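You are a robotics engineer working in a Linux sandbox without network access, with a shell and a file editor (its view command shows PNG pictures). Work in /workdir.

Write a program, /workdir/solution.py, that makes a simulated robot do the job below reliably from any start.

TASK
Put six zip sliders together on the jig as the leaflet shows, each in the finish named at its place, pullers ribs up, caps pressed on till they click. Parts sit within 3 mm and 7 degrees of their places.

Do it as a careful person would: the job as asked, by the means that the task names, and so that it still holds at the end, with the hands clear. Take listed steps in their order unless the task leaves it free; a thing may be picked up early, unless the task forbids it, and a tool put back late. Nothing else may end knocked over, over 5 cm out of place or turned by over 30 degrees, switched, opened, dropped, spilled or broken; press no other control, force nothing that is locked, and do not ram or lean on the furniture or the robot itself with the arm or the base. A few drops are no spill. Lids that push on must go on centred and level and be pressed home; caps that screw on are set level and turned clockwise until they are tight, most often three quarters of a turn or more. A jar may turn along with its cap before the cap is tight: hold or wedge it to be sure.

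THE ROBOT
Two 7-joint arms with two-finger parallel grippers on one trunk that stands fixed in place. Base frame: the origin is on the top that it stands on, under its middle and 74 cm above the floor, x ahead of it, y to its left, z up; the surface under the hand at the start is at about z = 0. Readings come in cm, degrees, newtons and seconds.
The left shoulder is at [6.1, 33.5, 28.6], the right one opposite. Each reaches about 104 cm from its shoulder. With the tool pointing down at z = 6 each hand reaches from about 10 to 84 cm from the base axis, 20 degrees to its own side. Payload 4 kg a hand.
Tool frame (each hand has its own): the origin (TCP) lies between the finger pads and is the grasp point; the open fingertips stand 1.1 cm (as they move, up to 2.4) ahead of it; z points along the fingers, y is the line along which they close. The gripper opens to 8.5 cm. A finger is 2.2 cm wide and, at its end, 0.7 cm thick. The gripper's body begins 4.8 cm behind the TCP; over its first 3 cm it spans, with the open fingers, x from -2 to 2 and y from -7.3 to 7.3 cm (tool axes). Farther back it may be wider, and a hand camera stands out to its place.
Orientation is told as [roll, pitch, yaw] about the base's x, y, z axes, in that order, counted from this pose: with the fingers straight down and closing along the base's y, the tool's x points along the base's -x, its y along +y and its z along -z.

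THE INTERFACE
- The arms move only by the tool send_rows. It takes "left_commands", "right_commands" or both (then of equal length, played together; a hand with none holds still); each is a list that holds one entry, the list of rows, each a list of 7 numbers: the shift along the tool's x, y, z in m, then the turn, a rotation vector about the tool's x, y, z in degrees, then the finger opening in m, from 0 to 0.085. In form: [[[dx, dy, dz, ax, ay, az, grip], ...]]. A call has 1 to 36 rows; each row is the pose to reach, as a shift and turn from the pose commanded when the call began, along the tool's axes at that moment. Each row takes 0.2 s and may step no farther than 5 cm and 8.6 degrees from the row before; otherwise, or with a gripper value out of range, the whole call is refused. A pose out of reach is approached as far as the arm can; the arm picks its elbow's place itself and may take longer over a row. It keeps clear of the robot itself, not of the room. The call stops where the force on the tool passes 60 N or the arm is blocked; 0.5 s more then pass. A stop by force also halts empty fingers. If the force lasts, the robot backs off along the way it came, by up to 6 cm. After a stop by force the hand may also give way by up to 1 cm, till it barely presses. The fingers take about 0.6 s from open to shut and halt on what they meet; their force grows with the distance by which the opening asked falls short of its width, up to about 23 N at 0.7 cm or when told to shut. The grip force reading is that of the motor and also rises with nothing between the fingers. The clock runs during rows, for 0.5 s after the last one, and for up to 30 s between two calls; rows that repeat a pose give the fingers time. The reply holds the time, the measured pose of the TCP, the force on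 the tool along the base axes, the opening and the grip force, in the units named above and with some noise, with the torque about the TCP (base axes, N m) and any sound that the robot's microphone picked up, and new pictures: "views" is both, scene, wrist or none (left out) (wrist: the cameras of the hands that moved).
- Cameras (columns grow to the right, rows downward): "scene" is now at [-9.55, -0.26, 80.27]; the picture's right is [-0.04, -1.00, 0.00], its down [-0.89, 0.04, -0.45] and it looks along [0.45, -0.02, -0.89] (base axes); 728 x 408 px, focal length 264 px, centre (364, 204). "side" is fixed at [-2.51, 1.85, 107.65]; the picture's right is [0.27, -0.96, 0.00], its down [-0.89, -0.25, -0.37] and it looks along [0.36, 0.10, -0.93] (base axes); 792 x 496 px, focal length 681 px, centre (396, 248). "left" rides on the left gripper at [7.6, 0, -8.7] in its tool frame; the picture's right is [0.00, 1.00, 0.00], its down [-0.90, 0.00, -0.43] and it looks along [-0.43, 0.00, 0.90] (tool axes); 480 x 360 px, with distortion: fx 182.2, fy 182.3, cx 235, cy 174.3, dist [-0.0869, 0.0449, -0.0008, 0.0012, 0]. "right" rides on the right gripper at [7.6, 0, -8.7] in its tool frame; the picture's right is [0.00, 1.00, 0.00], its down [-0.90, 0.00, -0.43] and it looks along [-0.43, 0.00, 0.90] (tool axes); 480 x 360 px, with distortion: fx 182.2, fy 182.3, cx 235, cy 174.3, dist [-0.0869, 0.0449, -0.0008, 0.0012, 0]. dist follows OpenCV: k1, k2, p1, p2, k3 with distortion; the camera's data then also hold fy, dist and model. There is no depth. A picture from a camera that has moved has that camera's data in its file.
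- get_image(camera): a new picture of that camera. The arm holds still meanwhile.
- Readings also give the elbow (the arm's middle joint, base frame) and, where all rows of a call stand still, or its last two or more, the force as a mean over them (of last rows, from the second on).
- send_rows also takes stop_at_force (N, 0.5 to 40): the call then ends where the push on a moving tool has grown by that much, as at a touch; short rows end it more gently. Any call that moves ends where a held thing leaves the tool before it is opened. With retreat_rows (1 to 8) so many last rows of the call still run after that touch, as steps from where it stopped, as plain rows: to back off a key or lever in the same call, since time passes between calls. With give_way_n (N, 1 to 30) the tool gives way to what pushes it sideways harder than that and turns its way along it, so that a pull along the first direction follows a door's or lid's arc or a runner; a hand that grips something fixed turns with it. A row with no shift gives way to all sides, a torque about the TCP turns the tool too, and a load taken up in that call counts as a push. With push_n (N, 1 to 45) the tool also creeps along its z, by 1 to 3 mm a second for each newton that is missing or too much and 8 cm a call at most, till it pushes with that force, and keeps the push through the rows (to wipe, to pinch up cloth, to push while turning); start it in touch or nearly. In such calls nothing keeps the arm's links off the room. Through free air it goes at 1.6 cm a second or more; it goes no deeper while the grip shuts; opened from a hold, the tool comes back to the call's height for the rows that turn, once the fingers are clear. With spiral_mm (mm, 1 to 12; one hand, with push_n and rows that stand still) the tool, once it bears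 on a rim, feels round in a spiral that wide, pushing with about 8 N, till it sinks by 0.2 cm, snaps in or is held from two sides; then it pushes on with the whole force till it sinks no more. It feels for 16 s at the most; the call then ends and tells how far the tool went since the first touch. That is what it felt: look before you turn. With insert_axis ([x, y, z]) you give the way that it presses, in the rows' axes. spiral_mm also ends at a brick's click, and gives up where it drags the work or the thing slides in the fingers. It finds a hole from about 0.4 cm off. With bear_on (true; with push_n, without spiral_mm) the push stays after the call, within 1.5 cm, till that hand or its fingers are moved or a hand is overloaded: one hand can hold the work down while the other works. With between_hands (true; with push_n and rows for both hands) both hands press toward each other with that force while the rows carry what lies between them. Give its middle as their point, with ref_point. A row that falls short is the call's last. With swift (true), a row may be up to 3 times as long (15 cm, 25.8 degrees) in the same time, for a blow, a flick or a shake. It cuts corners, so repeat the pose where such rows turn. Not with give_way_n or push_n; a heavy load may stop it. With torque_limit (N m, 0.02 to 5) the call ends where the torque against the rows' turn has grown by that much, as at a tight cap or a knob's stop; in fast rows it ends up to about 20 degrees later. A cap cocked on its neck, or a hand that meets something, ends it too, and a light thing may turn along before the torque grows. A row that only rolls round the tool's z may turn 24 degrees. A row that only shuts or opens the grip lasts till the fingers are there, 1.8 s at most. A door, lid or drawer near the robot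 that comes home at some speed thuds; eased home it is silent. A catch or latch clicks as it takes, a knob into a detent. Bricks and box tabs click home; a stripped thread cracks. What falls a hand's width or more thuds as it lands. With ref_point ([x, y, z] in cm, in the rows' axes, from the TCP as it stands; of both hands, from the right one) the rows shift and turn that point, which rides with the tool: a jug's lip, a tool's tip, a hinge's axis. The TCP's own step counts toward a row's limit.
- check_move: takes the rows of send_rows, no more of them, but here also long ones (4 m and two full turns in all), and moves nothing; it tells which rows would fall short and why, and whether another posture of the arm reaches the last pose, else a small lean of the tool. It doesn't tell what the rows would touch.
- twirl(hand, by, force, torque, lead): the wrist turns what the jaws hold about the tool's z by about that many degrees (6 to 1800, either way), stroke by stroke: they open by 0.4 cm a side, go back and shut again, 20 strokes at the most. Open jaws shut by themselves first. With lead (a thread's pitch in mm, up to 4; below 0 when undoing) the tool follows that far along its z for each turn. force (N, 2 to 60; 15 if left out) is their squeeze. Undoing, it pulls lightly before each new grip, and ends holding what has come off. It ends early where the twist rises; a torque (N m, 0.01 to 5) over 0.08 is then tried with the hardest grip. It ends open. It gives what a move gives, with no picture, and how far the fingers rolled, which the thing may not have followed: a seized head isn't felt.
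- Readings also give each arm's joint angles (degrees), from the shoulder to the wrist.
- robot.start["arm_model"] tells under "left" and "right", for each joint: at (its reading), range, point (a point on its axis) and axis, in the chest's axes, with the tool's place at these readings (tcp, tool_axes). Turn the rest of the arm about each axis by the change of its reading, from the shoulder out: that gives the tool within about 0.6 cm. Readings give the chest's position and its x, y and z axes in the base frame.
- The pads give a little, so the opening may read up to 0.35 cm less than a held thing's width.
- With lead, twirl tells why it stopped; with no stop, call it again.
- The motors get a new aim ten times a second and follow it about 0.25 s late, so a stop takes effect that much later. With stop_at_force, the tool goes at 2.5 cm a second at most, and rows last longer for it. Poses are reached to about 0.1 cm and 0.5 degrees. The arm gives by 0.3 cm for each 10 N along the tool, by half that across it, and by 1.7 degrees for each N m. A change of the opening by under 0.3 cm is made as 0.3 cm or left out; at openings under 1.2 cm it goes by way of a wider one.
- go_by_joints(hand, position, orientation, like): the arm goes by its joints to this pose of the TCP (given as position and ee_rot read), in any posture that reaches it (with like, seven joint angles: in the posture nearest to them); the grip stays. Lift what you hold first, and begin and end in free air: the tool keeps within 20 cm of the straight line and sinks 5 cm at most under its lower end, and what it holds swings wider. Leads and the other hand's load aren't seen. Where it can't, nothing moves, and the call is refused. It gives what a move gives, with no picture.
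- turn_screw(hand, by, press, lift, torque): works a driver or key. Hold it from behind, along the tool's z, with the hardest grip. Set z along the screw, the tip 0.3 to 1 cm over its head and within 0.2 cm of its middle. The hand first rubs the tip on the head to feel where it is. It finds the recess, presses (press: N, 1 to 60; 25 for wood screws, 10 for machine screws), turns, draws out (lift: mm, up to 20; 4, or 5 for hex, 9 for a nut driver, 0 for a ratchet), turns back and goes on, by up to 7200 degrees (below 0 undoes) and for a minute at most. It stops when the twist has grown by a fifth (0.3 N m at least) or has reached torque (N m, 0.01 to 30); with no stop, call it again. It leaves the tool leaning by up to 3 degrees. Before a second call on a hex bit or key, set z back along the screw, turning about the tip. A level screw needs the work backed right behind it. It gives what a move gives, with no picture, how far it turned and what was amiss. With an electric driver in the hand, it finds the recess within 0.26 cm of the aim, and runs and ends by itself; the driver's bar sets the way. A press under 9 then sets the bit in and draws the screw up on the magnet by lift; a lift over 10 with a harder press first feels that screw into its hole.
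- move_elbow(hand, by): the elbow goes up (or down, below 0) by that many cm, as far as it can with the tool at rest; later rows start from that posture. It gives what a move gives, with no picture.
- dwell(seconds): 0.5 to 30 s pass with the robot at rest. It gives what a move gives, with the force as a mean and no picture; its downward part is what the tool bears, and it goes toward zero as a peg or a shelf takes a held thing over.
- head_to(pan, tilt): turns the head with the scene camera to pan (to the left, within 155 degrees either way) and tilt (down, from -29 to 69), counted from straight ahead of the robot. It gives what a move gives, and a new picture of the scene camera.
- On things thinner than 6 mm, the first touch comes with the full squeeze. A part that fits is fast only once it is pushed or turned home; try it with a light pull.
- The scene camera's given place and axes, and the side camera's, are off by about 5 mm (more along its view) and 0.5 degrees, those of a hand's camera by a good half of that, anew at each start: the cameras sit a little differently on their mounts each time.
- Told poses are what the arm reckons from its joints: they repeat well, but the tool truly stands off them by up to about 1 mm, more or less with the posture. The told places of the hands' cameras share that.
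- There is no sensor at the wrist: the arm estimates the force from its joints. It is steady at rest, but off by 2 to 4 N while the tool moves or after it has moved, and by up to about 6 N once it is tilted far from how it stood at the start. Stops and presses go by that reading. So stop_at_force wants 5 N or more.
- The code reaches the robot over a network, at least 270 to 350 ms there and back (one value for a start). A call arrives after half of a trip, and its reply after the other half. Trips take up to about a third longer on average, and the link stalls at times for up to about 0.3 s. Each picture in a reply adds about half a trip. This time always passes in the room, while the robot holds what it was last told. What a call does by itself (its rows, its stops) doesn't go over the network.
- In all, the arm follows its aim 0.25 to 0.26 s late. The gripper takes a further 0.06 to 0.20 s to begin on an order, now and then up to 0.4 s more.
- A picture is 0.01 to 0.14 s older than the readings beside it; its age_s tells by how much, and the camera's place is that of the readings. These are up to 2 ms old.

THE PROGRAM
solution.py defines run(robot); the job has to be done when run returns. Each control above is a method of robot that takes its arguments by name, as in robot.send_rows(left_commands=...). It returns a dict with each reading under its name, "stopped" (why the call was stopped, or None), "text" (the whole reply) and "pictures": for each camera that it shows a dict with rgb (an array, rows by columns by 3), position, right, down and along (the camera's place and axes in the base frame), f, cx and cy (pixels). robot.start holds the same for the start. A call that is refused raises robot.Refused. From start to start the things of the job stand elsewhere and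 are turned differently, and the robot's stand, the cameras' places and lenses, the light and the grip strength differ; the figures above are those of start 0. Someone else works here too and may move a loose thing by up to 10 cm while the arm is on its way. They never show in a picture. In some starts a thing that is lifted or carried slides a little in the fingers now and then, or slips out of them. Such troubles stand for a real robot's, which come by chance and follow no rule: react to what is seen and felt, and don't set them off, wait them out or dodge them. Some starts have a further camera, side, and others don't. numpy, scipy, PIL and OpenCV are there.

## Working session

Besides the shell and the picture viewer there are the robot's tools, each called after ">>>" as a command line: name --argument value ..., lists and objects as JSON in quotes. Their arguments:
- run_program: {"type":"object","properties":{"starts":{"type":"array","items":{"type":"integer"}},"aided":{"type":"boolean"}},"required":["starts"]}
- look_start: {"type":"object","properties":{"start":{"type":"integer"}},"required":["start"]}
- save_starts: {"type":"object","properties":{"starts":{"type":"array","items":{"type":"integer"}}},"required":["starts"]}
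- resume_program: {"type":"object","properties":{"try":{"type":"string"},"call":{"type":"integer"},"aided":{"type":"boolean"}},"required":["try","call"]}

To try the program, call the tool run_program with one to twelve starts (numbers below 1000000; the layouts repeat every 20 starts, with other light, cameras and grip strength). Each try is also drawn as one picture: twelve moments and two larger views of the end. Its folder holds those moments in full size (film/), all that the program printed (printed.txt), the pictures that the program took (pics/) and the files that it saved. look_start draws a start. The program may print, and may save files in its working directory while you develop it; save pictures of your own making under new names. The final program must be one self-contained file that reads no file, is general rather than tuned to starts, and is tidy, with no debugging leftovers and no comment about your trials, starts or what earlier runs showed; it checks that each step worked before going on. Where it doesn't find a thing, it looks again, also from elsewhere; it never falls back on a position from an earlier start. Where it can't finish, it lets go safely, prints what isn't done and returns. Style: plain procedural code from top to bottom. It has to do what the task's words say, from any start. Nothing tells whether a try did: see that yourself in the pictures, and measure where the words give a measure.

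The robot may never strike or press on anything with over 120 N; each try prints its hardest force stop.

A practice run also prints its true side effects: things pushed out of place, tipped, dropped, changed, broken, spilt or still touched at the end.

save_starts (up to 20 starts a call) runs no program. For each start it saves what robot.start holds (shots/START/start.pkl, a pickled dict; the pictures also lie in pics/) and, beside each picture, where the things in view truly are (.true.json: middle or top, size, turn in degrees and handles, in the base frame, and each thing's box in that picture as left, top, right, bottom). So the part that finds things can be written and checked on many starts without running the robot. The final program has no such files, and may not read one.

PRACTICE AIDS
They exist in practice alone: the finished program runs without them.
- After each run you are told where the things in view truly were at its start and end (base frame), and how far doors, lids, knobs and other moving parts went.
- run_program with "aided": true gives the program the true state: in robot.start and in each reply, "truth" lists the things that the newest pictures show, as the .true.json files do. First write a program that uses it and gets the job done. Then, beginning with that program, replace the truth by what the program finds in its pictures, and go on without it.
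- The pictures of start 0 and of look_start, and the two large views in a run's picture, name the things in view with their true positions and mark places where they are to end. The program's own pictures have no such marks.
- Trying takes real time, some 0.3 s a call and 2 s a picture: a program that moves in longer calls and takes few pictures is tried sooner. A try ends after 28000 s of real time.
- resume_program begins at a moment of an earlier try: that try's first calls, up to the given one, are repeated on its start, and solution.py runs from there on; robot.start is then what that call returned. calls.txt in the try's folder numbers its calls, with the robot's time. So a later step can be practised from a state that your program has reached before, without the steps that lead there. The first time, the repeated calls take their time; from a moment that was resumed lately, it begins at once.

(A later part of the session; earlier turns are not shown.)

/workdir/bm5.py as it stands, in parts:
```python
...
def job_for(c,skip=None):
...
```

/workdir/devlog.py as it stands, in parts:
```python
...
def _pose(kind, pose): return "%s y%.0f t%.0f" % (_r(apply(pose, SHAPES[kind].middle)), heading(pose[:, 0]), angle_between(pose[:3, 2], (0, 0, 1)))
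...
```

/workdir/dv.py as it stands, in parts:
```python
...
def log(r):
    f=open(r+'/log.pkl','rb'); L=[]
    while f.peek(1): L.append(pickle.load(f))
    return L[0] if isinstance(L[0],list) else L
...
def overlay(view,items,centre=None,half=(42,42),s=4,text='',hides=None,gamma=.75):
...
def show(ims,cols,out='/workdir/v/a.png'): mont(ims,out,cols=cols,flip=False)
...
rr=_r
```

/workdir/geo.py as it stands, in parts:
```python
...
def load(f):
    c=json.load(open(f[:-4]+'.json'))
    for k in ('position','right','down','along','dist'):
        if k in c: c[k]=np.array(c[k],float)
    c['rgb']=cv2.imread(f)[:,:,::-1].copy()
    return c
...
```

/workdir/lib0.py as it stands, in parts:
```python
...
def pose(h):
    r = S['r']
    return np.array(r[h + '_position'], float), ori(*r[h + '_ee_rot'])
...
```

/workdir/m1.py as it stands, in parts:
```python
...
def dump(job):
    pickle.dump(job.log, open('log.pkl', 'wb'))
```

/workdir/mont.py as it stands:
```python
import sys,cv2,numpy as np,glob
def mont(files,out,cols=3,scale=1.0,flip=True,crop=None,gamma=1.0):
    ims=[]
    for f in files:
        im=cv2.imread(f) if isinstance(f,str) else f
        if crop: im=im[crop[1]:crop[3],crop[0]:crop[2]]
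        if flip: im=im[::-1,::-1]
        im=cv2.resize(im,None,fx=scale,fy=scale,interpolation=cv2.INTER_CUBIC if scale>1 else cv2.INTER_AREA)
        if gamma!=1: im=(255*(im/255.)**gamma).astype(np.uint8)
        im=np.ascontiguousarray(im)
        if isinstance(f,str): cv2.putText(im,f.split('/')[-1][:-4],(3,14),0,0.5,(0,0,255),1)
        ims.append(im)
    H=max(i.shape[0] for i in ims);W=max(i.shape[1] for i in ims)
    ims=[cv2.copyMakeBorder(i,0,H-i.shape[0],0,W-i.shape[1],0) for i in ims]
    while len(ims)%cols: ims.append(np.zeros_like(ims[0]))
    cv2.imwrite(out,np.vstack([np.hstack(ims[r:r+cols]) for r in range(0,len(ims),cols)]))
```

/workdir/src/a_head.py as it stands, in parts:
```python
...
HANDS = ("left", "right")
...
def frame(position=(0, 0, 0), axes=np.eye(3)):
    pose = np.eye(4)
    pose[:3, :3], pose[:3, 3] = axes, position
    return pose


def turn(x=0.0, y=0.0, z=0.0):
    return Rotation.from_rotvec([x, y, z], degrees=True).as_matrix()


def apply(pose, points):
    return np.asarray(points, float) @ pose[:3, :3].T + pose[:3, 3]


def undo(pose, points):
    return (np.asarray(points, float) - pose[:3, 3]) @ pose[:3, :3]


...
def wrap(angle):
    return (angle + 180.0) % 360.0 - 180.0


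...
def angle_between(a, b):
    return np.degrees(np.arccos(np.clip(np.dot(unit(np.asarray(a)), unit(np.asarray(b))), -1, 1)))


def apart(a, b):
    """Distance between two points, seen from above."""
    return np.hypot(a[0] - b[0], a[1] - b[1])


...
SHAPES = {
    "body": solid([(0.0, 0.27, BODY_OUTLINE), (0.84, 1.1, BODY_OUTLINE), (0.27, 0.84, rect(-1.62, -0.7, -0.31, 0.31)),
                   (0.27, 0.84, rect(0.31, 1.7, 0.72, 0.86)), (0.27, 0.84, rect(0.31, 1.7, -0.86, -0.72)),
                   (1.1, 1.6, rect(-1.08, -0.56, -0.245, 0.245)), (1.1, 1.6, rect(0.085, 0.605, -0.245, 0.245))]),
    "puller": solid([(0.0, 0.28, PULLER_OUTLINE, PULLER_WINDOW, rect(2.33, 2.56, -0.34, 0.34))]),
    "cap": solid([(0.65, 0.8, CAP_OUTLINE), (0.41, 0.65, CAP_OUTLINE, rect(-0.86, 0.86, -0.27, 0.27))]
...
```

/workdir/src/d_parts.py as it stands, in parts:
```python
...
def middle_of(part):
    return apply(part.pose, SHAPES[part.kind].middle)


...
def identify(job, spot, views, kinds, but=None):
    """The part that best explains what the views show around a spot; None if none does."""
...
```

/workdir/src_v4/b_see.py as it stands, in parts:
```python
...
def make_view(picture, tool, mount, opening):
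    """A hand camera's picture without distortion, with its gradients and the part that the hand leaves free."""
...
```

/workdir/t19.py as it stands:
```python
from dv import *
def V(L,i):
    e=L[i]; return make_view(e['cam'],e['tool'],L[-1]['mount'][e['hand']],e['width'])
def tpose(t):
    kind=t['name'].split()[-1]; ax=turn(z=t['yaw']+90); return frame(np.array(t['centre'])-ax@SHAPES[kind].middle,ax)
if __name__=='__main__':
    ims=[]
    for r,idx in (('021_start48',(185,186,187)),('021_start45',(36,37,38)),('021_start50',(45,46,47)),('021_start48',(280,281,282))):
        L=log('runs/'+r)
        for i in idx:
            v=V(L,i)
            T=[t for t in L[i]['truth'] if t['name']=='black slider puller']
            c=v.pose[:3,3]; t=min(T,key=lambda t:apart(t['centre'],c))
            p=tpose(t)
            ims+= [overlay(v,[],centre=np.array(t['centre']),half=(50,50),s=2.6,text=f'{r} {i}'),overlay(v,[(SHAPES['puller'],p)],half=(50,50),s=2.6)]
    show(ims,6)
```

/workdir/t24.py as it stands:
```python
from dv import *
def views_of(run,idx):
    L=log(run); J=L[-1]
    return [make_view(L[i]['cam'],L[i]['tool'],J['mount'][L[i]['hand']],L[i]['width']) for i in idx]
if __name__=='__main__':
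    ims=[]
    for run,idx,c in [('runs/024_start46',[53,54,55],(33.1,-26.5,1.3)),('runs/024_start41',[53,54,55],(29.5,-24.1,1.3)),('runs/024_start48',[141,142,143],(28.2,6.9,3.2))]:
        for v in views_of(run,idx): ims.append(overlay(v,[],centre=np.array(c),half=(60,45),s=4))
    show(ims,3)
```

```bash
cd /workdir; cat mkb.py bm5.py bm6.py bm7.py; ls bench | wc -l; du -sh bench runs; df -h . | tail -1; grep -E "examine|again|lost|STRESS" runs/026_start74/printed.txt | tail -32 | cut -c1-170
```

```text
"""mkb.py RUNGLOB : one file per look"""
from dv import *
import re
os.makedirs('/workdir/bench',exist_ok=True)
for run in sorted(glob.glob(sys.argv[1])):
    L=log(run); J=L[-1]; txt=open(run+'/printed.txt').read(); looks={}
    for m in re.finditer(r'(examine|again|unpressed) p(\d+) \[([-\d.]+), ([-\d.]+)\] (\S+)',txt): looks.setdefault(int(m[2]),[]).append((m[1],float(m[3]),float(m[4]),m[5]))
    for m in re.finditer(r'seat p(\d+) (\w+)',txt): looks.setdefault(int(m[1]),[]).append(('seat',m[2]))
    n=0
    for i,what in looks.items():
        es=L[i-2:i+1]
        if len({e['hand'] for e in es})>1 or any(e['width']<8 for e in es) or not es[-1]['truth']: continue
        T={(t['name'],tuple(t['centre'])):t for e in es for t in e['truth'] if 'slider' in t['name']}
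        pickle.dump(dict(pics=[(e['cam'],e['tool'],J['mount'][e['hand']],e['width']) for e in es],truth=list(T.values()),jig=J['jig'],what=what),open('bench/%s_%03d.pkl'%(run.split('/')[-1],i),'wb')); n+=1
    print(run,n); del L
"""bm5.py 'python overrides' : scores of true parts and of false spots"""
import sys,collections
exec(open('t19.py').read().split("if __name__")[0].replace("from dv import *",open('dv.py').read()))
FILES=sorted(glob.glob('bench/*.pkl'))
def job_for(c,skip=None):
    job=fake_job(c['jig'])
    for t in c['truth']:
        if t['tilt']<=5 and t is not skip:
            k=t['name'].split()[-1]; p=tpose(t); x,y,z=undo(c['jig'],t['centre'])
            seated=abs(y)<15 and abs(x-{'body':-1.75,'puller':.9,'cap':-2}[k])<.4 and z>.7
            if skip and seated and KINDS.index(k)>KINDS.index(skip['name'].split()[-1]) and apart(t['centre'],skip['centre'])<3.5: seated=False
            job.parts.append(SimpleNamespace(kind=k,pose=p,seated=seated,finish=t['name'].split()[0]))
    note_supports(job); return job
def target(c): return np.mean([(p[1]@p[2])[:3,3] for p in c['pics']],0)
def evaluate(name,neg=True,kinds=KINDS,every=1):
    R=collections.defaultdict(list); N=collections.defaultdict(list); rng=np.random.default_rng(0); t0=time.time()
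    for ci,fn in list(enumerate(FILES))[::every]:
        c=pickle.load(open(fn,'rb')); tg=target(c)
        pos=[t for t in c['truth'] if t['tilt']<4 and apart(t['centre'],tg)<3.6 and t['name'].split()[-1] in kinds]
        negs=[w for w in c['what'] if w[0]=='examine' and min(apart(t['centre'],w[1:3]) for t in c['truth'])>4.2 and (w[3]=='None' or abs(undo(c['jig'],(w[1],w[2],0))[0]+8)<1)][:1] if neg else []
        if not pos and not negs: continue
        views=[make_view(*p) for p in c['pics']]
        for t in pos:
            kind=t['name'].split()[-1]; job=job_for(c,t); true=tpose(t); x,y,z=undo(c['jig'],t['centre'])
            onjig=-3<x<2 and abs(y)<16
            m=apply(true,SHAPES[kind].middle)
            if min(sample(v.free,project(v,m[None]))[0] for v in views)<.9: continue
            start=frame(m+rng.normal(0,(.1,.1,.05)),turn(z=rng.normal(0,2)))@frame(-m)@true
            f=fit(SHAPES[kind],start,views,(0.3,0.3,0.2,2,3,5) if kind=='puller' else (0.3,0.3,0.02,.001,.001,5),cover(job,m))
            e=(apply(f.pose,SHAPES[kind].middle)-m)
            R[(kind,'black' if 'black' in t['name'] else 'light','jig' if onjig else 'loose')].append((f.score/3,np.mean(f.shares),*e,ci))
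        for w in negs:
            job=job_for(c); spot=np.array([w[1],w[2],1.3])
            for kind in kinds:
                if kind=='puller' and ci%3: continue
                fs=[settle(job,kind,p,views) for p in search(job,kind,spot,views,STEADY_LIES[kind][:1])[:2]]
                fs=[f for f in fs if not overlaps(job,f,None)]
                if fs: f=max(fs,key=lambda f:f.score); N[kind].append((f.score,np.mean(f.shares),ci))
    print('==',name,'%.0fs'%(time.time()-t0))
    for k in sorted(R):
        a=np.array(R[k]); e=a[:,2:5]-np.median(a[:,2:5],0)
        if k[0]!='cap' or k[2]!='jig': print('%-18s %s %s'%(' '.join(k),np.percentile(a[:,0],(3,15,50)).round(1),np.percentile(a[:,1],(3,15,50))), 'z %.2f sd %s'%(np.median(a[:,4]),e.std(0)) if k[0]=='puller' else '')
    for k in N:
        a=np.array(N[k]); o=np.argsort(-a[:,0])[:5]; print('neg',k,len(a),'score',np.percentile(a[:,0],(50,80)),a[o,0],'share',a[o,1],a[o,2].astype(int))
    sys.stdout.flush()
    return R,N
_mv=make_view
def wide(sd,k=20,sigma=.7,C=None):
    C=CONTRASTS if C is None else C
    def mv(picture,tool,mount,opening):
        v=_mv(picture,tool,mount,opening); im=v.rgb+np.float32(k); den=cv2.GaussianBlur(im,(0,0),sd)
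        v.du,v.dv=[(g/den)@C.T for g in gradients(cv2.GaussianBlur(im,(0,0),sigma))]
        v.grain=1+1.8*np.median(np.linalg.norm(v.du,axis=2)); return v
    globals()['make_view']=mv
def lin(g,sd,k=20,sigma=.7,C=None):
    C=CONTRASTS if C is None else C
    def mv(picture,tool,mount,opening):
        v=_mv(picture,tool,mount,opening); im=(v.rgb+np.float32(k))**np.float32(g); den=cv2.GaussianBlur(im,(0,0),sd)*np.float32(g)
        v.du,v.dv=[(d/den)@C.T for d in gradients(cv2.GaussianBlur(im,(0,0),sigma))]
        v.grain=1+1.8*np.median(np.linalg.norm(v.du,axis=2)); return v
    globals()['make_view']=mv
def capshape(L=1.03,W=.44,H=.83,dl=0.,dw=0.):
    O=rect(-L,L,-W,W); T=rect(-L+dl,L-dl,-W+dw,W-dw)
    SHAPES['cap']=solid([(0.65, H, T), (0.41, 0.65, O, rect(-0.86, 0.86, -0.27, 0.27))]
                 + [(0.0, 0.41, rect(*xs, *ys)) for xs in ((-L, -0.31), (0.31, L)) for ys in ((-W, -0.27), (0.27, W))]
                 + [(0.0, 0.41, rect(*xs, -0.3, 0.3)) for xs in ((-L, -0.86), (0.86, L))], 0.15)
def polar(c,lim=1.0):
    import inspect
    src=cut_src('def nearest_edges','def motion').replace("    strength = np","    where = where + np.clip(%f * (du * nu + dv * nv)[:, 1:-1, 0], -%f, %f)\n    strength = np"%(c,lim,lim))
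    exec(src,globals())
def cut_src(a,b):
    s=open('src/b_see.py').read(); return s[s.index(a):s.index(b)]
exec(sys.argv[1])
import sys
arg=sys.argv[1]; sys.argv[1]='pass'
exec(open('bm5.py').read())
out=[]
for ci,fn in list(enumerate(FILES))[int(arg)::2]:
    c=pickle.load(open(fn,'rb')); tg=target(c)
    if not any(w[0] in('again','examine') for w in c['what']): continue
    pos=[t for t in c['truth'] if t['name'].endswith('cap') and min(abs(t['tilt']-k) for k in (0,90,180))<4 and any(w[0]!='seat' and apart(t['centre'],w[1:3])<2 for w in c['what'])]
    if not pos: continue
    views=[make_view(*p) for p in c['pics']]
    for t in pos:
        job=job_for(c,t); m=np.array(t['centre']); R=[]
        if -3<undo(c['jig'],m)[0]<2 and abs(undo(c['jig'],m)[1])<16: continue
        for lie in STEADY_LIES['cap']:
            fs=[fit(SHAPES['cap'],p,views,(0.5, 0.5, 0.02, 0.001, 0.001, 8),cover(job,m)) for p in search(job,'cap',m,views,[lie])[:2]]
            f=max(fs,key=lambda f:f.score); R.append((f.pose,f.score/3))
        out.append((fn,t,R))
pickle.dump(out,open('caplies%s.pkl'%arg,'wb')); print(len(out))
from dv import *
D=pickle.load(open('caplies0.pkl','rb'))+pickle.load(open('caplies1.pkl','rb'))
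def notch(pose,views):
    y=.41*np.sign(pose[2,1])
    gap=box_corners((-.16,0,.16),[y],(.1,.19,.28))
    wall=np.vstack([box_corners((-.75,-.55,.55,.75),[y],(.15,.3,.45)),box_corners((-.3,0,.3),[y],[.6])])
    s=[]
    for v in views:
        g,w=(np.log(sample(v.rgb,project(v,apply(pose,p)))+10.) for p in (gap,wall))
        m=np.median(w,0)
        s.append(np.abs(g-m).mean()-np.abs(w-m).mean())
    return np.mean(s)
rows=[]
for fn,t,R in D:
    views=[make_view(*p) for p in pickle.load(open(fn,'rb'))['pics']]
    rows.append((round(t['tilt']/90),t['name'][0],fn[6:-4],np.array([r[1] for r in R]),np.array([notch(r[0],views) for r in R[1:3]])))
import collections;n=collections.Counter()
for r in sorted(rows,key=lambda r:(r[0],r[1],-r[4].max())):
    n[r[:2]]+=1
    if n[r[:2]]<7: print(*r)
1143
1.7G	bench
7.8G	runs
/dev/vda        252G   12G   70G  15% /
  examine p67 [33.0, -26.2] silver cap [32.4, -26.02, 1.3] y171 t0 flat s2.9 tr1.6 [0.45, 0.64, 0.45] [0.1, 0.2] T[s [0.1, -0.08, 0.0] y172 t0]
lost gold body [27.2, 17.6, 4.0]
  examine p74 [27.4, 18.2] gold body [26.13, 18.25, 2.7] y0 t0 flat s8.5 tr2.4 [0.85, 0.7, 0.6] [1.3, -0.2] T[g [0.07, 0.05, 0.0] y0 t0]
  again p77 [26.1, 18.2] gold body [26.13, 18.24, 2.7] y0 t0 flat s9.0 tr2.5 [0.85, 0.75, 0.67] [1.3, -0.2] T[g [0.07, 0.06, -0.0] y0 t0]
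  STRESS drop black body [40.23, 41.75, 4.56] y-1 t0
lost black body [39.2, 40.3, 4.0]
  examine p96 [39.8, 41.2] black body [40.41, 41.54, 0.8] y1 t0 flat s5.9 tr1.9 [0.67, 0.71, 0.39] [0.1, -1.0] T[b [-0.01, -0.04, 0.0] y0 t0]
  STRESS drop black body [31.18, 28.77, 5.01] y0 t0
lost black body [29.2, 25.9, 4.4]
  examine p103 [32.0, 27.4] black body [30.86, 28.32, 1.71] y3 t0 flat s3.1 tr1.0 [0.6, 0.34, 0.33] [0.1, -1.2] T[b [-0.16, -0.12, 0.59] y-2 t21]
  again p107 [27.2, 11.9] black body [27.2, 11.93, 2.69] y0 t0 flat s7.1 tr2.3 [0.67, 0.58, 0.68] [0.1, -0.8] T[b [0.0, -0.03, 0.01] y0 t0]
  again p115 [27.2, 6.3] silver body [27.21, 6.43, 2.67] y-0 t0 flat s7.0 tr1.9 [0.57, 0.72, 0.58] [0.1, 0.3] T[s [-0.01, -0.03, 0.03] y0 t0]
  again p123 [27.1, 0.9] black body [27.25, 0.75, 2.68] y-2 t0 flat s8.2 tr2.7 [0.73, 0.73, 0.62] [0.1, -0.9] T[b [-0.05, -0.05, 0.02] y-2 t0]
  STRESS drop silver body [28.34, 23.66, 4.73] y21 t0
lost silver body [27.9, 23.5, 4.0]
  examine p134 [29.4, 24.0] silver body [28.12, 23.65, 1.68] y19 t0 flat s7.9 tr2.2 [0.72, 0.61, 0.68] [0.1, 0.3] T[s [0.08, -0.05, 0.02] y19 t0]
  again p138 [27.2, -4.8] silver body [27.13, -4.87, 2.71] y-0 t0 flat s7.7 tr2.1 [0.67, 0.72, 0.47] [0.1, 0.3] T[s [0.07, 0.07, -0.01] y0 t0]
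  again p146 [27.1, -10.4] gold body [27.26, -10.31, 2.71] y-0 t0 flat s8.4 tr2.3 [0.75, 0.73, 0.54] [1.6, -0.4] T[g [-0.16, -0.09, -0.01] y0 t0]
  STRESS drop silver puller [44.54, 13.23, 3.77] y2 t0
lost silver puller [44.6, 11.5, 3.3]
  examine p161 [42.4, 12.0] silver puller [44.42, 12.09, 1.9] y3 t0 flat s12.2 tr2.8 [0.7, 0.68, 0.73] [0.1, 0.3] T[s [-0.02, -0.09, 0.0] y3 t0]
  STRESS drop silver puller [38.37, 6.38, 5.22] y1 t0
lost silver puller [36.8, 6.4, 4.7]
  examine p168 [37.4, 5.2] None
  examine p168 [36.6, 8.6] black puller [33.84, 11.58, 3.63] y-1 t0 flat s3.6 tr1.0 [0.33, 0.59, 0.39] [0.1, -0.6] T[b [-0.14, 0.42, -0.43] y-1 t0]
  examine p171 [36.8, 6.4] None
  examine p171 [39.4, 6.4] None
  examine p171 [38.7, 8.2] None
  examine p171 [36.8, 9.0] black puller [33.85, 11.93, 3.5] y-1 t15 LEAN s3.0 tr0.8 [0.44, 0.54, 0.37] [0.1, -0.6] T[b [-0.15, 0.07, -0.3] y-1 t0]
    doubts += examine(job, [spot + (x, y, 0) for x, y in [(0, 0), *2.6 * COMPASS]], 0.0, 1)
  File "solution.py", line 979, in examine
    again += [middle_of(found)] * (apart(middle_of(found), spots[0]) > 2.5)
```

```bash
cd /workdir; ls bench | cut -c1-3 | uniq -c; cat t19.py | head -30; (python mkb.py 'runs/026_*' &  python mkb.py 'runs/025_*'; wait) | tr '\n' ' '; python - <<'E'
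import pickle,glob
c=pickle.load(open(sorted(glob.glob('/workdir/bench/026*'))[20],'rb')); print(c['truth'][0])
E
```

```text
    536 024
    607 025
from dv import *
def V(L,i):
    e=L[i]; return make_view(e['cam'],e['tool'],L[-1]['mount'][e['hand']],e['width'])
def tpose(t):
    kind=t['name'].split()[-1]; ax=turn(z=t['yaw']+90); return frame(np.array(t['centre'])-ax@SHAPES[kind].middle,ax)
if __name__=='__main__':
    ims=[]
    for r,idx in (('021_start48',(185,186,187)),('021_start45',(36,37,38)),('021_start50',(45,46,47)),('021_start48',(280,281,282))):
        L=log('runs/'+r)
        for i in idx:
            v=V(L,i)
            T=[t for t in L[i]['truth'] if t['name']=='black slider puller']
            c=v.pose[:3,3]; t=min(T,key=lambda t:apart(t['centre'],c))
            p=tpose(t)
            ims+= [overlay(v,[],centre=np.array(t['centre']),half=(50,50),s=2.6,text=f'{r} {i}'),overlay(v,[(SHAPES['puller'],p)],half=(50,50),s=2.6)]
    show(ims,6)
runs/026_start60 61 runs/026_start73 21 runs/026_start74 40 runs/026_start81 63 runs/026_start84 12 runs/026_start85 89 runs/026_start89 86 runs/026_start92 40 runs/026_start96 43 runs/026_start98 66 runs/025_start61 81 runs/025_start62 43 runs/025_start64 78 runs/025_start71 42 runs/025_start72 74 runs/025_start75 46 runs/025_start76 81 runs/025_start77 44 runs/025_start78 70 runs/025_start79 48 {'name': 'gold slider body', 'centre': [51.5, 31.7, 1.3], 'size': [2.3, 3.4, 1.7], 'yaw': 59.0, 'tilt': 17, 'foot_top_z': [-0.1, 2.7]}
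```

```bash
cd /workdir; cat > bp0.py <<'E'
"""list looks at odd pullers -> oddp.pkl"""
from dv import *
import collections
def target(c): return np.mean([(p[1]@p[2])[:3,3] for p in c['pics']],0)
cases=collections.defaultdict(list)
for fn in sorted(glob.glob('bench/*.pkl')):
    c=pickle.load(open(fn,'rb'))
    spots=[w[1:3] for w in c['what'] if w[0]!='seat']
    if not spots: continue
    for t in c['truth']:
        if not t['name'].endswith('puller') or min(apart(t['centre'],s) for s in spots)>3.2: continue
        x,y,z=undo(c['jig'],t['centre']); tilt=min(t['tilt'],180-t['tilt'])
        rack=abs(x-11.9)<.8 and abs(z)<.15 and tilt<3; seat=abs(x-.9)<.3 and abs(z-1.28)<.15 and tilt<4
        if rack or seat: continue
        cases[fn[6:-8],t['name'],tuple(np.round(t['centre']))].append((fn,t))
pickle.dump(dict(cases),open('oddp.pkl','wb')); print(len(cases),sum(map(len,cases.values())))
E
python bp0.py
cat > bp1.py <<'E'
"""bp1.py [part] : identify on odd pullers"""
import sys
part=sys.argv[1:]; sys.argv[1:]=['pass']
exec(open('bm5.py').read())
cases=pickle.load(open('oddp.pkl','rb')); rng=np.random.default_rng(1); ims=[]; ok=n=0; t0=time.time()
items=[(k,fn,t) for k,v in cases.items() for fn,t in v[:2]]
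for j,(k,fn,t) in enumerate(items):
    off=rng.normal(0,.9,2)
    if part and part[0] in('a','b') and j%2!=(part[0]=='b'): continue
    if part and part[0] not in('a','b') and str(j) not in part: continue
    c=pickle.load(open(fn,'rb')); views=[make_view(*p) for p in c['pics']]
    t=next(x for x in c['truth'] if x['centre']==t['centre'])
    c['truth']=[x for x in c['truth'] if x is t or x['name']!=t['name'] or apart(x['centre'],t['centre'])>.5]
    job=job_for(c,t); m=np.array(t['centre'])
    f=identify(job,m+(*off,0),views,['puller'])
    if f and f.trust<1.6 and apart(middle_of(f),m+(*off,0))>.8: f=max(f,identify(job,middle_of(f),views,['puller']) or f,key=lambda f:f.score)
    good=f and np.linalg.norm(middle_of(f)-m)<.3 and f.trust>=1 and f.finish==t['name'].split()[0] and abs(angle_between(f.pose[:3,2],(0,0,1))-min(t['tilt'],180-t['tilt']))<8
    n+=1; ok+=bool(good)
    if not good or len(part)>1:
        s='%d %s %s %s y%d t%d'%(j,fn[6:-4],t['name'][0],rr(undo(c['jig'],m),1),wrap(t['yaw']+90),t['tilt'])
        r=f and '%s e%s %s tr%.1f %s'%(f.finish[0],rr(middle_of(f)-m),_pose('puller',f.pose).split('] ')[1],f.trust,rr(f.shares))
        print(s,'|',r,flush=True)
        ims+=[overlay(v,[(SHAPES['puller'],f.pose)] if f else [],centre=m,half=(55,55),s=2,text=str(j)) for v in views]
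print(ok,'of',n,'%.0fs'%(time.time()-t0))
if ims: show(ims,6,out='v/a.png' if not part or part[0]!='b' else 'v/b.png')
E
(python bp1.py a > /tmp/a.txt & python bp1.py b > /tmp/b.txt; wait); cat /tmp/a.txt /tmp/b.txt
```

```text
57 105
4 024_start48_273 b [1.0, 8.6, 1.6] y4 t6 | b e[-0.02, -0.12, 0.11] y1 t0 tr1.0 [0.55, 0.35, 0.46]
18 026_start74_168 s [5.1, 3.1, 0.4] y-19 t37 | None
22 026_start81_185 g [1.6, -14.3, 1.5] y4 t15 | g e[0.07, -0.05, -0.22] y4 t6 tr1.7 [0.63, 0.45, 0.65]
32 026_start85_311 s [0.5, -7.8, 1.3] y162 t171 | s e[-0.05, 0.01, -0.08] y-17 t0 tr1.8 [0.61, 0.55, 0.58]
52 026_start89_157 g [10.9, 11.9, 0.2] y-180 t167 | g e[-0.07, -0.05, -0.15] y-1 t0 tr1.8 [0.55, 0.67, 0.56]
54 026_start89_195 g [11.4, 1.0, 0.3] y-180 t180 | g e[0.41, 0.01, -0.08] y-1 t1 tr1.1 [0.58, 0.59, 0.4]
58 026_start92_167 b [11.8, -7.4, 0.3] y-1 t0 | None
60 026_start96_174 s [4.9, -8.4, 0.7] y-20 t33 | None
62 026_start98_092 g [10.4, 9.0, 0.2] y0 t10 | g e[-0.11, 0.01, -0.15] y-1 t0 tr1.8 [0.49, 0.6, 0.64]
66 026_start98_128 g [4.0, 15.8, 0.9] y85 t90 | None
26 of 36 57s
1 024_start48_248 b [1.1, 8.4, 1.5] y-1 t0 | None
19 026_start74_171 s [5.1, 3.1, 0.4] y-19 t37 | None
41 026_start89_089 g [10.4, 8.9, 0.2] y173 t167 | g e[-0.06, -0.02, -0.15] y-8 t0 tr1.6 [0.52, 0.5, 0.63]
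55 026_start89_220 g [0.6, 13.9, 1.5] y-180 t180 | g e[0.04, -0.04, 0.02] y179 t1 tr1.0 [0.54, 0.48, 0.56]
57 026_start92_163 b [11.7, -7.2, 0.3] y-1 t0 | None
59 026_start92_173 b [11.8, -7.4, 0.3] y-1 t0 | None
61 026_start96_177 s [4.9, -8.4, 0.7] y-20 t33 | None
67 026_start98_134 g [4.0, 15.8, 0.9] y85 t90 | None
28 of 36 61s
```

View /workdir/v/a.png

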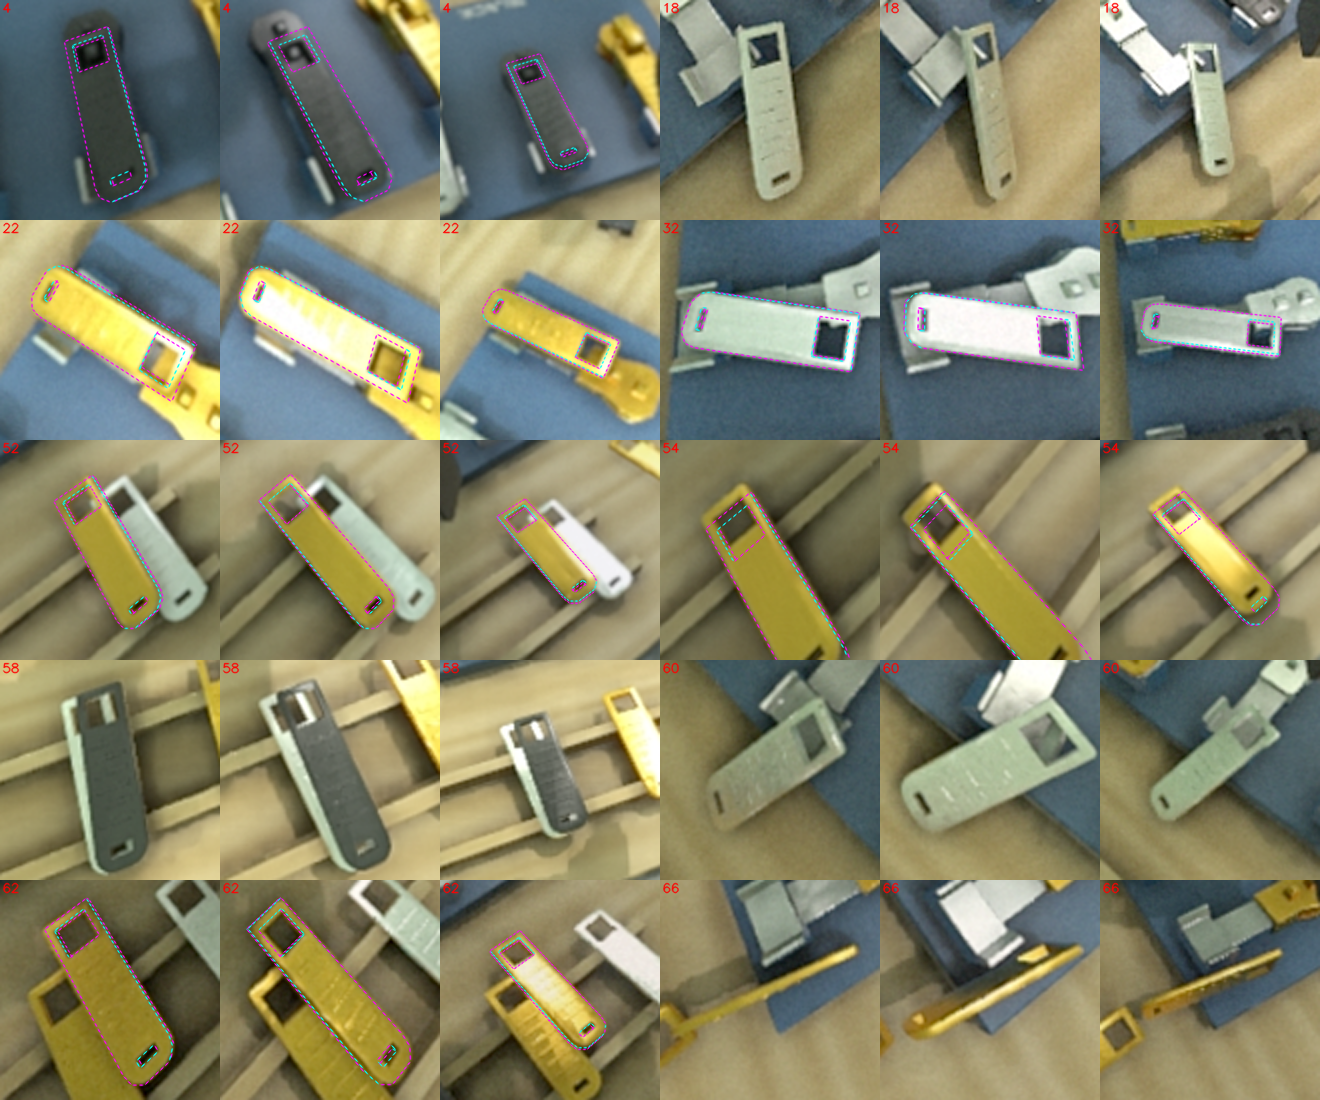

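```bash
cd /workdir; tail -45 runs/026_start81/printed.txt | cut -c1-170 | grep -v "^  File\|^    "; cat > t37.py <<'E'
from t24 import *
L=log('runs/026_start81'); n=len(L)-1; print(n)
import re
txt=open('runs/026_start81/printed.txt').read(); tail=txt[txt.rindex('lost'):]
idx=sorted({int(i) for i in re.findall(r'examine p(\d+)',tail)}); print(idx)
i0=idx[0]
ims=[np.ascontiguousarray(v.rgb[::-1,::-1,::-1]) for v in views_of('runs/026_start81',range(i0-5,i0+1))]
show(ims,3)
E
python t37.py
```

```text
  examine p256 [28.1, -7.1] None
  examine p256 [30.9, -7.1] None
  examine p256 [30.9, -1.5] None
  examine p259 [19.7, -18.3] None
  examine p259 [19.7, -15.5] None
  examine p259 [19.6, -19.5] None
  examine p262 [19.7, -12.7] None
  examine p262 [19.7, -9.9] silver cap [20.08, -9.93, 2.3] y96 t0 flat s2.8 tr0.9 [0.69, 0.59, 0.32] [-0.0, 0.4] 
END t 1684.9 calls 631 pictures 263 cpu 126 MB 398
Traceback (most recent call last):
TypeError: can't multiply sequence by non-int of type 'numpy.bool'
263
[222, 235, 238, 241, 244, 247, 250, 253, 256, 259, 262]
```

View /workdir/v/a.png

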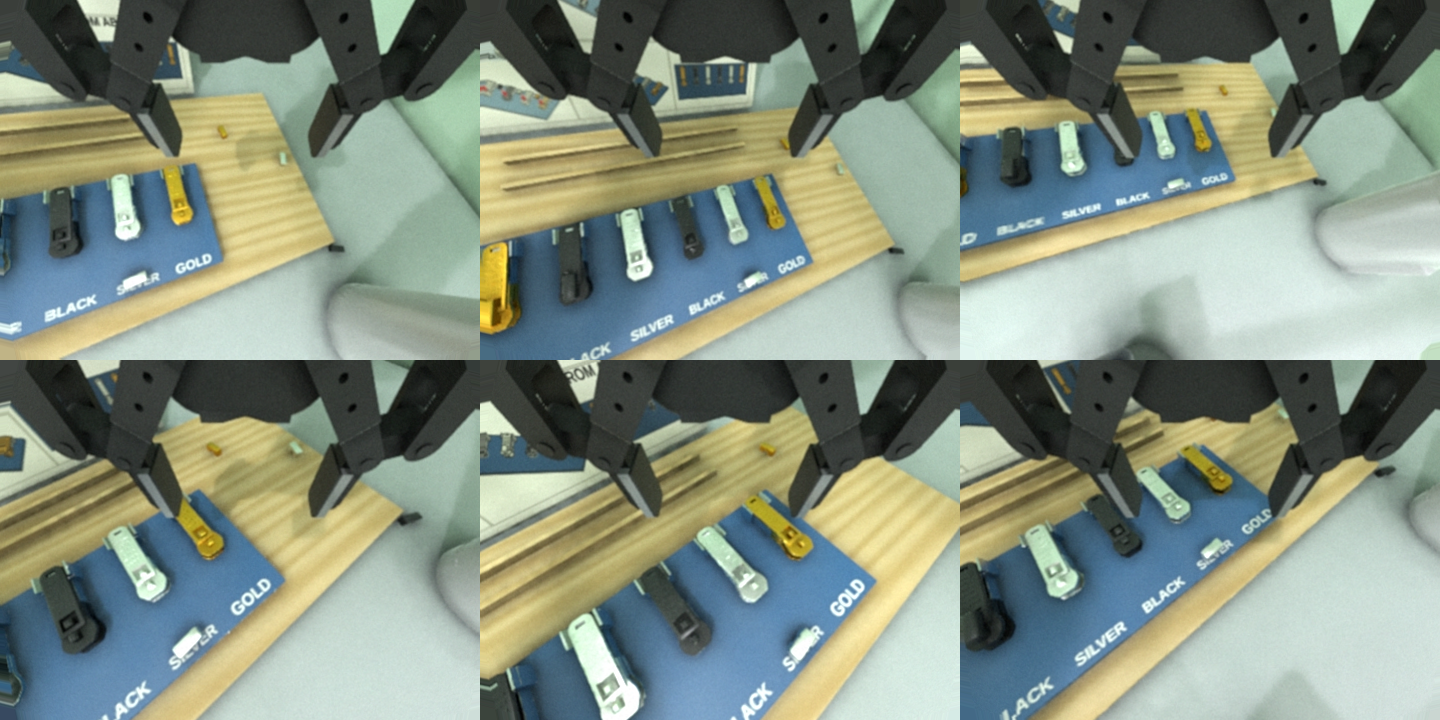

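```bash
cd /workdir; cat > t38.py <<'E'
from dv import *
D=[]
for run in sorted(glob.glob('runs/026_*')):
    L=log(run); J=L[-1]; D.append((run,J['jig'],J['arm'],J['model'],J['shoulder'])); del L
pickle.dump(D,open('arm.pkl','wb'))
for run,jig,A,model,sh in D:
    for hand in HANDS:
        S=[a for a in A if a[1]==hand]; s=1 if hand=='left' else -1
        e=np.array([a[4] for a in S]); i=np.argmax(s*e[:,1]); a=S[i]; w=a[2][:3,3]-31*a[2][:3,2]
        print(run[5:],hand[0],'jig y %.1f'%jig[1,3],'max out',e[i],'c',a[0],'wrist',rr(w,0),'J',a[3],'min z',e[:,2].min())
print(D[0][3]['right'])
E
python t38.py; grep -h -i -E "wall|leant|leaned" runs/025_*/printed.txt runs/025_*/calls.txt | head -5 | cut -c1-300
```

```text
026_start60 l jig y 3.5 max out [21.8 46.  65.4] c 39 wrist [38.0, 43.0, 38.0] J [-37.8, 29.4, -26.5, 125.4, 21.6, 42.1, 95.1] min z 49.62
026_start60 r jig y 3.5 max out [ 19.41 -42.09  67.4 ] c 81 wrist [30.0, -36.0, 38.0] J [-32.1, 23.1, -30.3, 140.9, 28.5, 33.8, 97.0] min z 51.69
026_start73 l jig y -11.5 max out [16.32 36.41 69.19] c 18 wrist [42.0, 45.0, 53.0] J [-15.4, 14.9, 4.0, 106.1, -0.9, 59.0, -0.6] min z 44.32
026_start73 r jig y -11.5 max out [ 16.38 -51.52  64.9 ] c 4 wrist [37.0, -28.0, 67.0] J [116.8, -31.1, 69.7, 98.4, 29.0, 92.9, 131.5] min z 63.89
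026_start74 l jig y 3.6 max out [21.71 45.11 65.69] c 172 wrist [45.0, 51.0, 45.0] J [-36.0, 28.3, -16.1, 104.6, 10.0, 48.4, 95.1] min z 55.49
026_start74 r jig y 3.6 max out [ 15.7  -38.51  69.09] c 30 wrist [42.0, -45.0, 53.0] J [-26.8, 15.6, -10.4, 105.4, 3.1, 59.0, -4.4] min z 49.0
026_start81 l jig y -1.5 max out [18.8  46.11 66.49] c 48 wrist [31.0, 39.0, 39.0] J [-43.4, 26.4, -39.7, 138.0, 39.7, 26.6, 90.2] min z 47.2
026_start81 r jig y -1.5 max out [ 21.98 -38.92  67.1 ] c 602 wrist [32.0, -27.0, 39.0] J [-18.1, 24.4, -38.2, 136.3, 32.8, 28.0, 72.7] min z 47.9
026_start84 l jig y -6.4 max out [15.11 40.6  69.01] c 66 wrist [42.0, 45.0, 53.0] J [-36.9, 16.6, -23.0, 105.6, 7.2, 59.2, -9.3] min z 47.6
026_start84 r jig y -6.4 max out [ 25.4  -44.1   64.31] c 4 wrist [53.0, -29.0, 61.0] J [-27.8, 32.8, -57.4, 78.3, 27.1, 83.1, 151.3] min z 63.89
026_start85 l jig y 8.5 max out [ 8.3  60.58 60.28] c 417 wrist [14.0, 59.0, 29.0] J [-84.1, 41.3, -14.1, 139.2, -18.4, 26.3, -17.3] min z 53.6
026_start85 r jig y 8.5 max out [ 22.4  -37.8   67.01] c 443 wrist [37.0, -28.0, 41.0] J [-14.2, 24.4, -29.3, 127.5, 22.2, 32.8, 106.0] min z 50.11
026_start89 l jig y -1.5 max out [22.28 44.89 65.5 ] c 51 wrist [31.0, 31.0, 39.0] J [-34.1, 29.3, -50.3, 139.6, 49.5, 29.8, 62.0] min z 48.0
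026_start89 r jig y -1.5 max out [ 19.6 -45.4  66.4] c 89 wrist [31.0, -37.0, 39.0] J [-40.2, 26.4, -41.3, 138.2, 40.0, 27.2, 85.0] min z 50.4
026_start92 l jig y 3.6 max out [30.08 46.8  60.21] c 1 wrist [53.0, 25.0, 59.0] J [-27.7, 42.1, -72.3, 78.8, 39.9, 86.7, 138.3] min z 49.91
026_start92 r jig y 3.6 max out [ 25.19 -47.1   63.29] c 81 wrist [42.0, -38.0, 39.0] J [-34.7, 35.0, -37.4, 118.7, 35.0, 37.5, 53.4] min z 50.79
026_start96 l jig y 3.6 max out [19.01 45.78 66.52] c 1 wrist [45.0, 30.0, 60.0] J [-41.5, 26.5, -68.3, 92.9, 25.1, 77.7, 149.8] min z 50.19
026_start96 r jig y 3.6 max out [ 16.29 -36.91  69.19] c 204 wrist [42.0, -45.0, 53.0] J [-17.8, 15.2, 0.9, 105.9, -0.1, 58.9, -1.5] min z 49.58
026_start98 l jig y 3.6 max out [25.3  63.49 50.3 ] c 268 wrist [35.0, 41.0, 30.0] J [-56.3, 59.7, -61.1, 133.5, 45.9, 15.2, 49.5] min z 50.08
026_start98 r jig y 3.6 max out [ 16.4 -37.   69.2] c 385 wrist [42.0, -45.0, 53.0] J [-18.1, 15.3, 0.8, 105.8, -0.4, 59.1, -1.0] min z 47.51
{'at': [22.18, 27.38, -20.02, 80.54, 9.44, 73.73, 137.24], 'range': [[-175.0, 175.0], [-126.0, 126.0], [-175.0, 175.0], [2.0, 145.0], [-175.0, 175.0], [-117.0, 117.0], [-175.0, 175.0]], 'point': [[6.0, -33.0, -12.83], [6.2, -33.5, 0.0], [15.4, -30.44, 18.69], [23.96, -26.3, 37.47], [38.24, -12.23, 31.73], [45.69, -5.31, 28.76], [45.68, -5.3, 12.01]], 'axis': [[0.0, 0.0, 1.0], [-0.3775, 0.926, 0.0], [-0.4258, -0.1736, -0.888], [-0.6362, 0.7553, 0.1574], [-0.7046, -0.6519, 0.2803], [-0.6791, 0.734, 0.0], [0.0, 0.0001, 1.0]], 'slides': [False, False, False, False, False, False, False], 'tcp': [45.67, -5.3, -2.19], 'tool_axes': [[-1.0, -0.0003, 0.0], [-0.0003, 1.0, -0.0001], [0.0, -0.0001, -1.0]]}
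  !! call 720 right [22.87, -7.8, 5.82] aim [23.0, -9.1, 4.9] stopped in row 19 (right hand): the arm was blocked (upper arm on some ['the right upper arm leant on something, up to 62 N']
```

```bash
cd /workdir; cat > t39.py <<'E'
from dv import *
D=pickle.load(open('arm.pkl','rb'))
def fk(m,q):
    T=np.eye(4); P=[];A=[]
    for p,a,d in zip(m['point'],m['axis'],np.subtract(q,m['at'])):
        P.append(apply(T,p)); A.append(T[:3,:3]@a)
        T=T@frame(p,turn(*(np.array(a)*d)))@frame(-np.array(p))
    return T@frame(m['tcp'],np.array(m['tool_axes']).T),np.array(P),np.array(A)
C=np.array([0,0,28.56])
def ik(m,q,goal,W):
    for _ in range(4):
        T,P,A=fk(m,q)
        J=np.vstack([np.cross(A,T[:3,3]-P).T,A.T*20])
        e=np.r_[goal[:3,3]-C-T[:3,3],20*Rotation.from_matrix(goal[:3,:3]@T[:3,:3].T).as_rotvec()]
        q=q+np.degrees(W*(np.linalg.pinv(J*W,1e-3)@e))
    return q
rows=[]
for run,jig,A,model,sh in D[::2]:
    for hand in HANDS:
        S=[a for a in A if a[1]==hand]; m=model[hand]
        for a,b in zip(S,S[1:]):
            if b[5] is None or len(b[5])<6 or np.linalg.norm(a[2][:3,3]-b[2][:3,3])<8 or np.abs(b[5][-1]-b[2]).max()>.3: continue
            q=np.array(a[3],float)
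            for g in b[5]: q=ik(m,q,g.astype(float),np.ones(7))
            e=fk(m,q)[1][3]+C
            rows.append((np.linalg.norm(e-b[4]),np.linalg.norm(np.subtract(a[4],b[4])),e[2]-b[4][2],(e[1]-b[4][1])*np.sign(e[1]),len(b[5])))
rows=np.array(rows); print(len(rows)); print(np.percentile(rows,(1,10,50,90,99),axis=0))
R=[]
for run,jig,A,model,sh in D:
    for a in A:
        s=1 if a[1]=='left' else -1; w=a[2][:3,3]-31*a[2][:3,2]-sh[a[1]]
        R.append((s*a[4][1]-33.5,np.linalg.norm(w),w[2],s*w[1],w[0],a[0],int(run[-2:]),s))
R=np.array(R); print(R[np.argsort(-R[:,0])[:28]].round(0))
E
python t39.py
```

```text
1084
[[ 0.03  2.37 -0.17 -0.58  7.  ]
 [ 0.07  4.62 -0.09 -0.19  7.  ]
 [ 0.18  6.19 -0.01  0.02  8.  ]
 [ 0.38 19.09  0.07  0.23 19.  ]
 [ 1.86 35.54  0.21  0.45 22.  ]]
[[ 30.  30.   2.   8.  28. 268.  98.   1.]
 [ 28.  29.  -0.   6.  29. 269.  98.   1.]
 [ 27.  27.   1.  26.   8. 417.  85.   1.]
 [ 27.  27.   1.  26.   8. 418.  85.   1.]
 [ 27.  29.  -1.   5.  29. 273.  98.   1.]
 [ 27.  29.  -1.   5.  29. 270.  98.   1.]
 [ 26.  29.  -1.   5.  29. 272.  98.   1.]
 [ 26.  29.  -1.   5.  29. 271.  98.   1.]
 [ 26.  27.   2.  26.   8. 419.  85.   1.]
 [ 26.  27.   2.  26.   8. 416.  85.   1.]
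 [ 24.  29.   6.   4.  28. 267.  98.   1.]
 [ 24.  28.   4.  27.   7. 415.  85.   1.]
 [ 18.  49.  38.  -5.  30.   4.  73.  -1.]
 [ 17.  36.  10.  23.  26.  79.  73.  -1.]
 [ 16.  32.   7.  12.  28. 414.  85.   1.]
 [ 16.  33.   4.  11.  31. 420.  85.   1.]
 [ 15.  43.   1.  13.  41. 352.  85.   1.]
 [ 15.  43.   1.  13.  41. 353.  85.   1.]
 [ 15.  43.   2.  13.  41. 354.  85.   1.]
 [ 15.  43.   2.  13.  41. 351.  85.   1.]
 [ 15.  30.   4.  15.  26. 471.  98.   1.]
 [ 15.  30.   4.  15.  26. 472.  98.   1.]
 [ 15.  35.  10.  22.  26.  85.  73.  -1.]
 [ 15.  44.   4.  13.  42. 350.  85.   1.]
 [ 14.  30.   4.  15.  26. 470.  98.   1.]
 [ 14.  30.   4.  15.  26. 473.  98.   1.]
 [ 14.  38.  10.   4.  36.  81.  92.  -1.]
 [ 14.  27.  10.  18.  18.  78.  73.  -1.]]
```

```bash
cd /workdir; python - <<'E'
import re,glob,numpy as np
np.set_printoptions(precision=2,suppress=True,linewidth=200)
R={}
for f in glob.glob('runs/02[456]_*/printed.txt'):
    for m in re.finditer(r'seat p\d+ puller \[(.*?)\] \[(.*?)\] s(\S+) \[(.*?)\] T\[(\w) \[(.*?)\] y(-?\d+) t(\d+)',open(f).read()):
        e=eval(m[1]); T=eval(m[6])
        if abs(e[2]+T[2]-0.06)<0.1 and int(m[8])<3: R.setdefault(m[5],[]).append(e[2])
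for k,v in R.items(): print(k,len(v),np.percentile(v,(0,5,50,90,95,99,100)))
E
cat t31.py t14.py | head -90
```

```text
b 82 [-0.24 -0.2  -0.    0.05  0.07  0.27  0.27]
s 71 [-0.09 -0.05  0.    0.03  0.06  0.11  0.14]
g 109 [-0.16 -0.1   0.    0.03  0.05  0.08  0.16]
# planner coverage on random resting poses
from t14 import *
rng=np.random.default_rng(int(sys.argv[1])); kind=sys.argv[2]; N=int(sys.argv[3])
n=0
while n<N:
    s=rng.integers(20); jig,T=layout(s); job=fake_job(jig)
    stage=KINDS.index(kind)
    for pl in job.places[:-1]:
        for k in KINDS[:stage+(rng.random()<.5)]:
            p=mkpart(k,seat_of(pl,k),pl.finish); p.seated=True; pl.parts[k]=p; job.parts.append(p)
    pl=job.places[-1]
    for k in KINDS[:stage]:
        p=mkpart(k,seat_of(pl,k),pl.finish); p.seated=True; pl.parts[k]=p; job.parts.append(p)
    note_supports(job); H=height_map(job,job.parts)
    for _ in range(200):
        li=rng.integers(len(STEADY_LIES[kind])); ax=turn(z=rng.uniform(0,360))@STEADY_LIES[kind][li]
        c=apply(jig,(rng.uniform(-14,16),rng.uniform(-22,22),0)); pose=frame(c-ax@SHAPES[kind].middle,ax); pts=apply(pose,SHAPES[kind].points)
        h=H[cells_of(job,pts)]
        if np.ptp(h)<.01 and h[0]<2: break
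    pose[2,3]+=h[0]-pts[:,2].min(); p=mkpart(kind,pose,'gold',li==0); job.parts.append(p); t0=time.time(); plan=plan_grip(job,p,pl); n+=1
    tilt=angle_between(pose[:3,2],(0,0,1)); stop=plan and plan.stop is not None and angle_between((plan.stop@np.linalg.inv(plan.grip))[:3,2],(0,0,1))
    good=plan and (not stop or sum(stop>t for t in TIPPING[kind])<max(1,sum(tilt>t for t in TIPPING[kind])))
    print('ok ' if good else 'BAD',s,rr(undo(jig,middle_of(p)),1),'y%.0f t%.0f'%(heading(pose[:,0]),tilt),plan and '%s w%.1f %s cost %.0f lean %.0f -> t%.0f lean %.0f'%(plan.hand,plan.width,'L'*(plan.least==.7),plan.cost,angle_between(plan.pose[:3,2],(0,0,-1)),stop or 0,stop and angle_between(plan.stop[:3,2],(0,0,-1))),'%.0fs'%(time.time()-t0),flush=True)
# planner on the true layouts
from dv import *
import json
def layout(s):
    T={}
    for f in glob.glob(f'shots/{s}/**/*.true.json',recursive=True):
        d=json.load(open(f)); d=d if isinstance(d,list) else d.get('things',d.get('truth'))
        for t in d: T[(t['name'],tuple(t['centre']))]=t
    P=[t['centre'] for t in T.values() if 'puller' in t['name']]
    return frame((P[0][0]-11.7,max(p[1] for p in P)-13.1,1.9)),[t for t in T.values() if 'slider' in t['name']]
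def mkpart(kind,pose,finish,flat=True): return SimpleNamespace(kind=kind,pose=pose,flat=flat,finish=finish,seated=False,failures=0,misses=0,regrip=False,trust=2,confirmed=False,hand='left' if kind!='cap' else 'right')
def populate(s):
    jig,T=layout(s); job=fake_job(jig)
    for t in T:
        if t['tilt']>3: continue
        kind=t['name'].split()[-1]; ax=turn(z=t['yaw']+90); pose=frame(np.array(t['centre'])-ax@SHAPES[kind].middle,ax)
        pose[2,3]=min((0,.9,1.8),key=lambda z:abs(z-pose[2,3]))
        job.parts.append(mkpart(kind,pose,t['name'].split()[0]))
    return job
if __name__=='__main__':
  for s in eval(sys.argv[1]):
    job=populate(s); jig=job.jig
    out=[];t0=time.time()
    for p in job.parts:
        for i,pl in enumerate(job.places):
            if pl.finish!=p.finish: continue
            pl.parts={"body":SimpleNamespace(pose=seat_of(pl,"body"))}; plan=plan_grip(job,p,pl)
            if plan is None: out.append('NONE %s %s'%(p.kind,undo(jig,middle_of(p))))
            elif plan.cost>{'body':14,'cap':5,'puller':9}[p.kind]: out.append('%s%d:%.0f%s'%(p.kind[0],i,plan.cost,plan.hand[0]))
    lab=[]
    for ys in (HOLDER_YS[:3], HOLDER_YS[3:]):
        hand = HANDS[int(apply(job.jig, (0, ys[1], 0))[1] > 0)]
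        lab.append((hand[0],room(job,hand,np.array([job.jig @ hand_at((-9, ys[1] + y, 8), 180) for y in (2.5, -2.5)])).round(1).tolist()))
    sv=[room(job,h,np.array(survey_poses(job,h)+[hand_at((42,np.sign(SH[h][1])*45,22),180+np.sign(SH[h][1])*20)])).round(1).tolist() for h in HANDS]
    print(s,jig[:2,3],round(time.time()-t0),*out,'\n    ',lab,sv[0],sv[1],flush=True)
```

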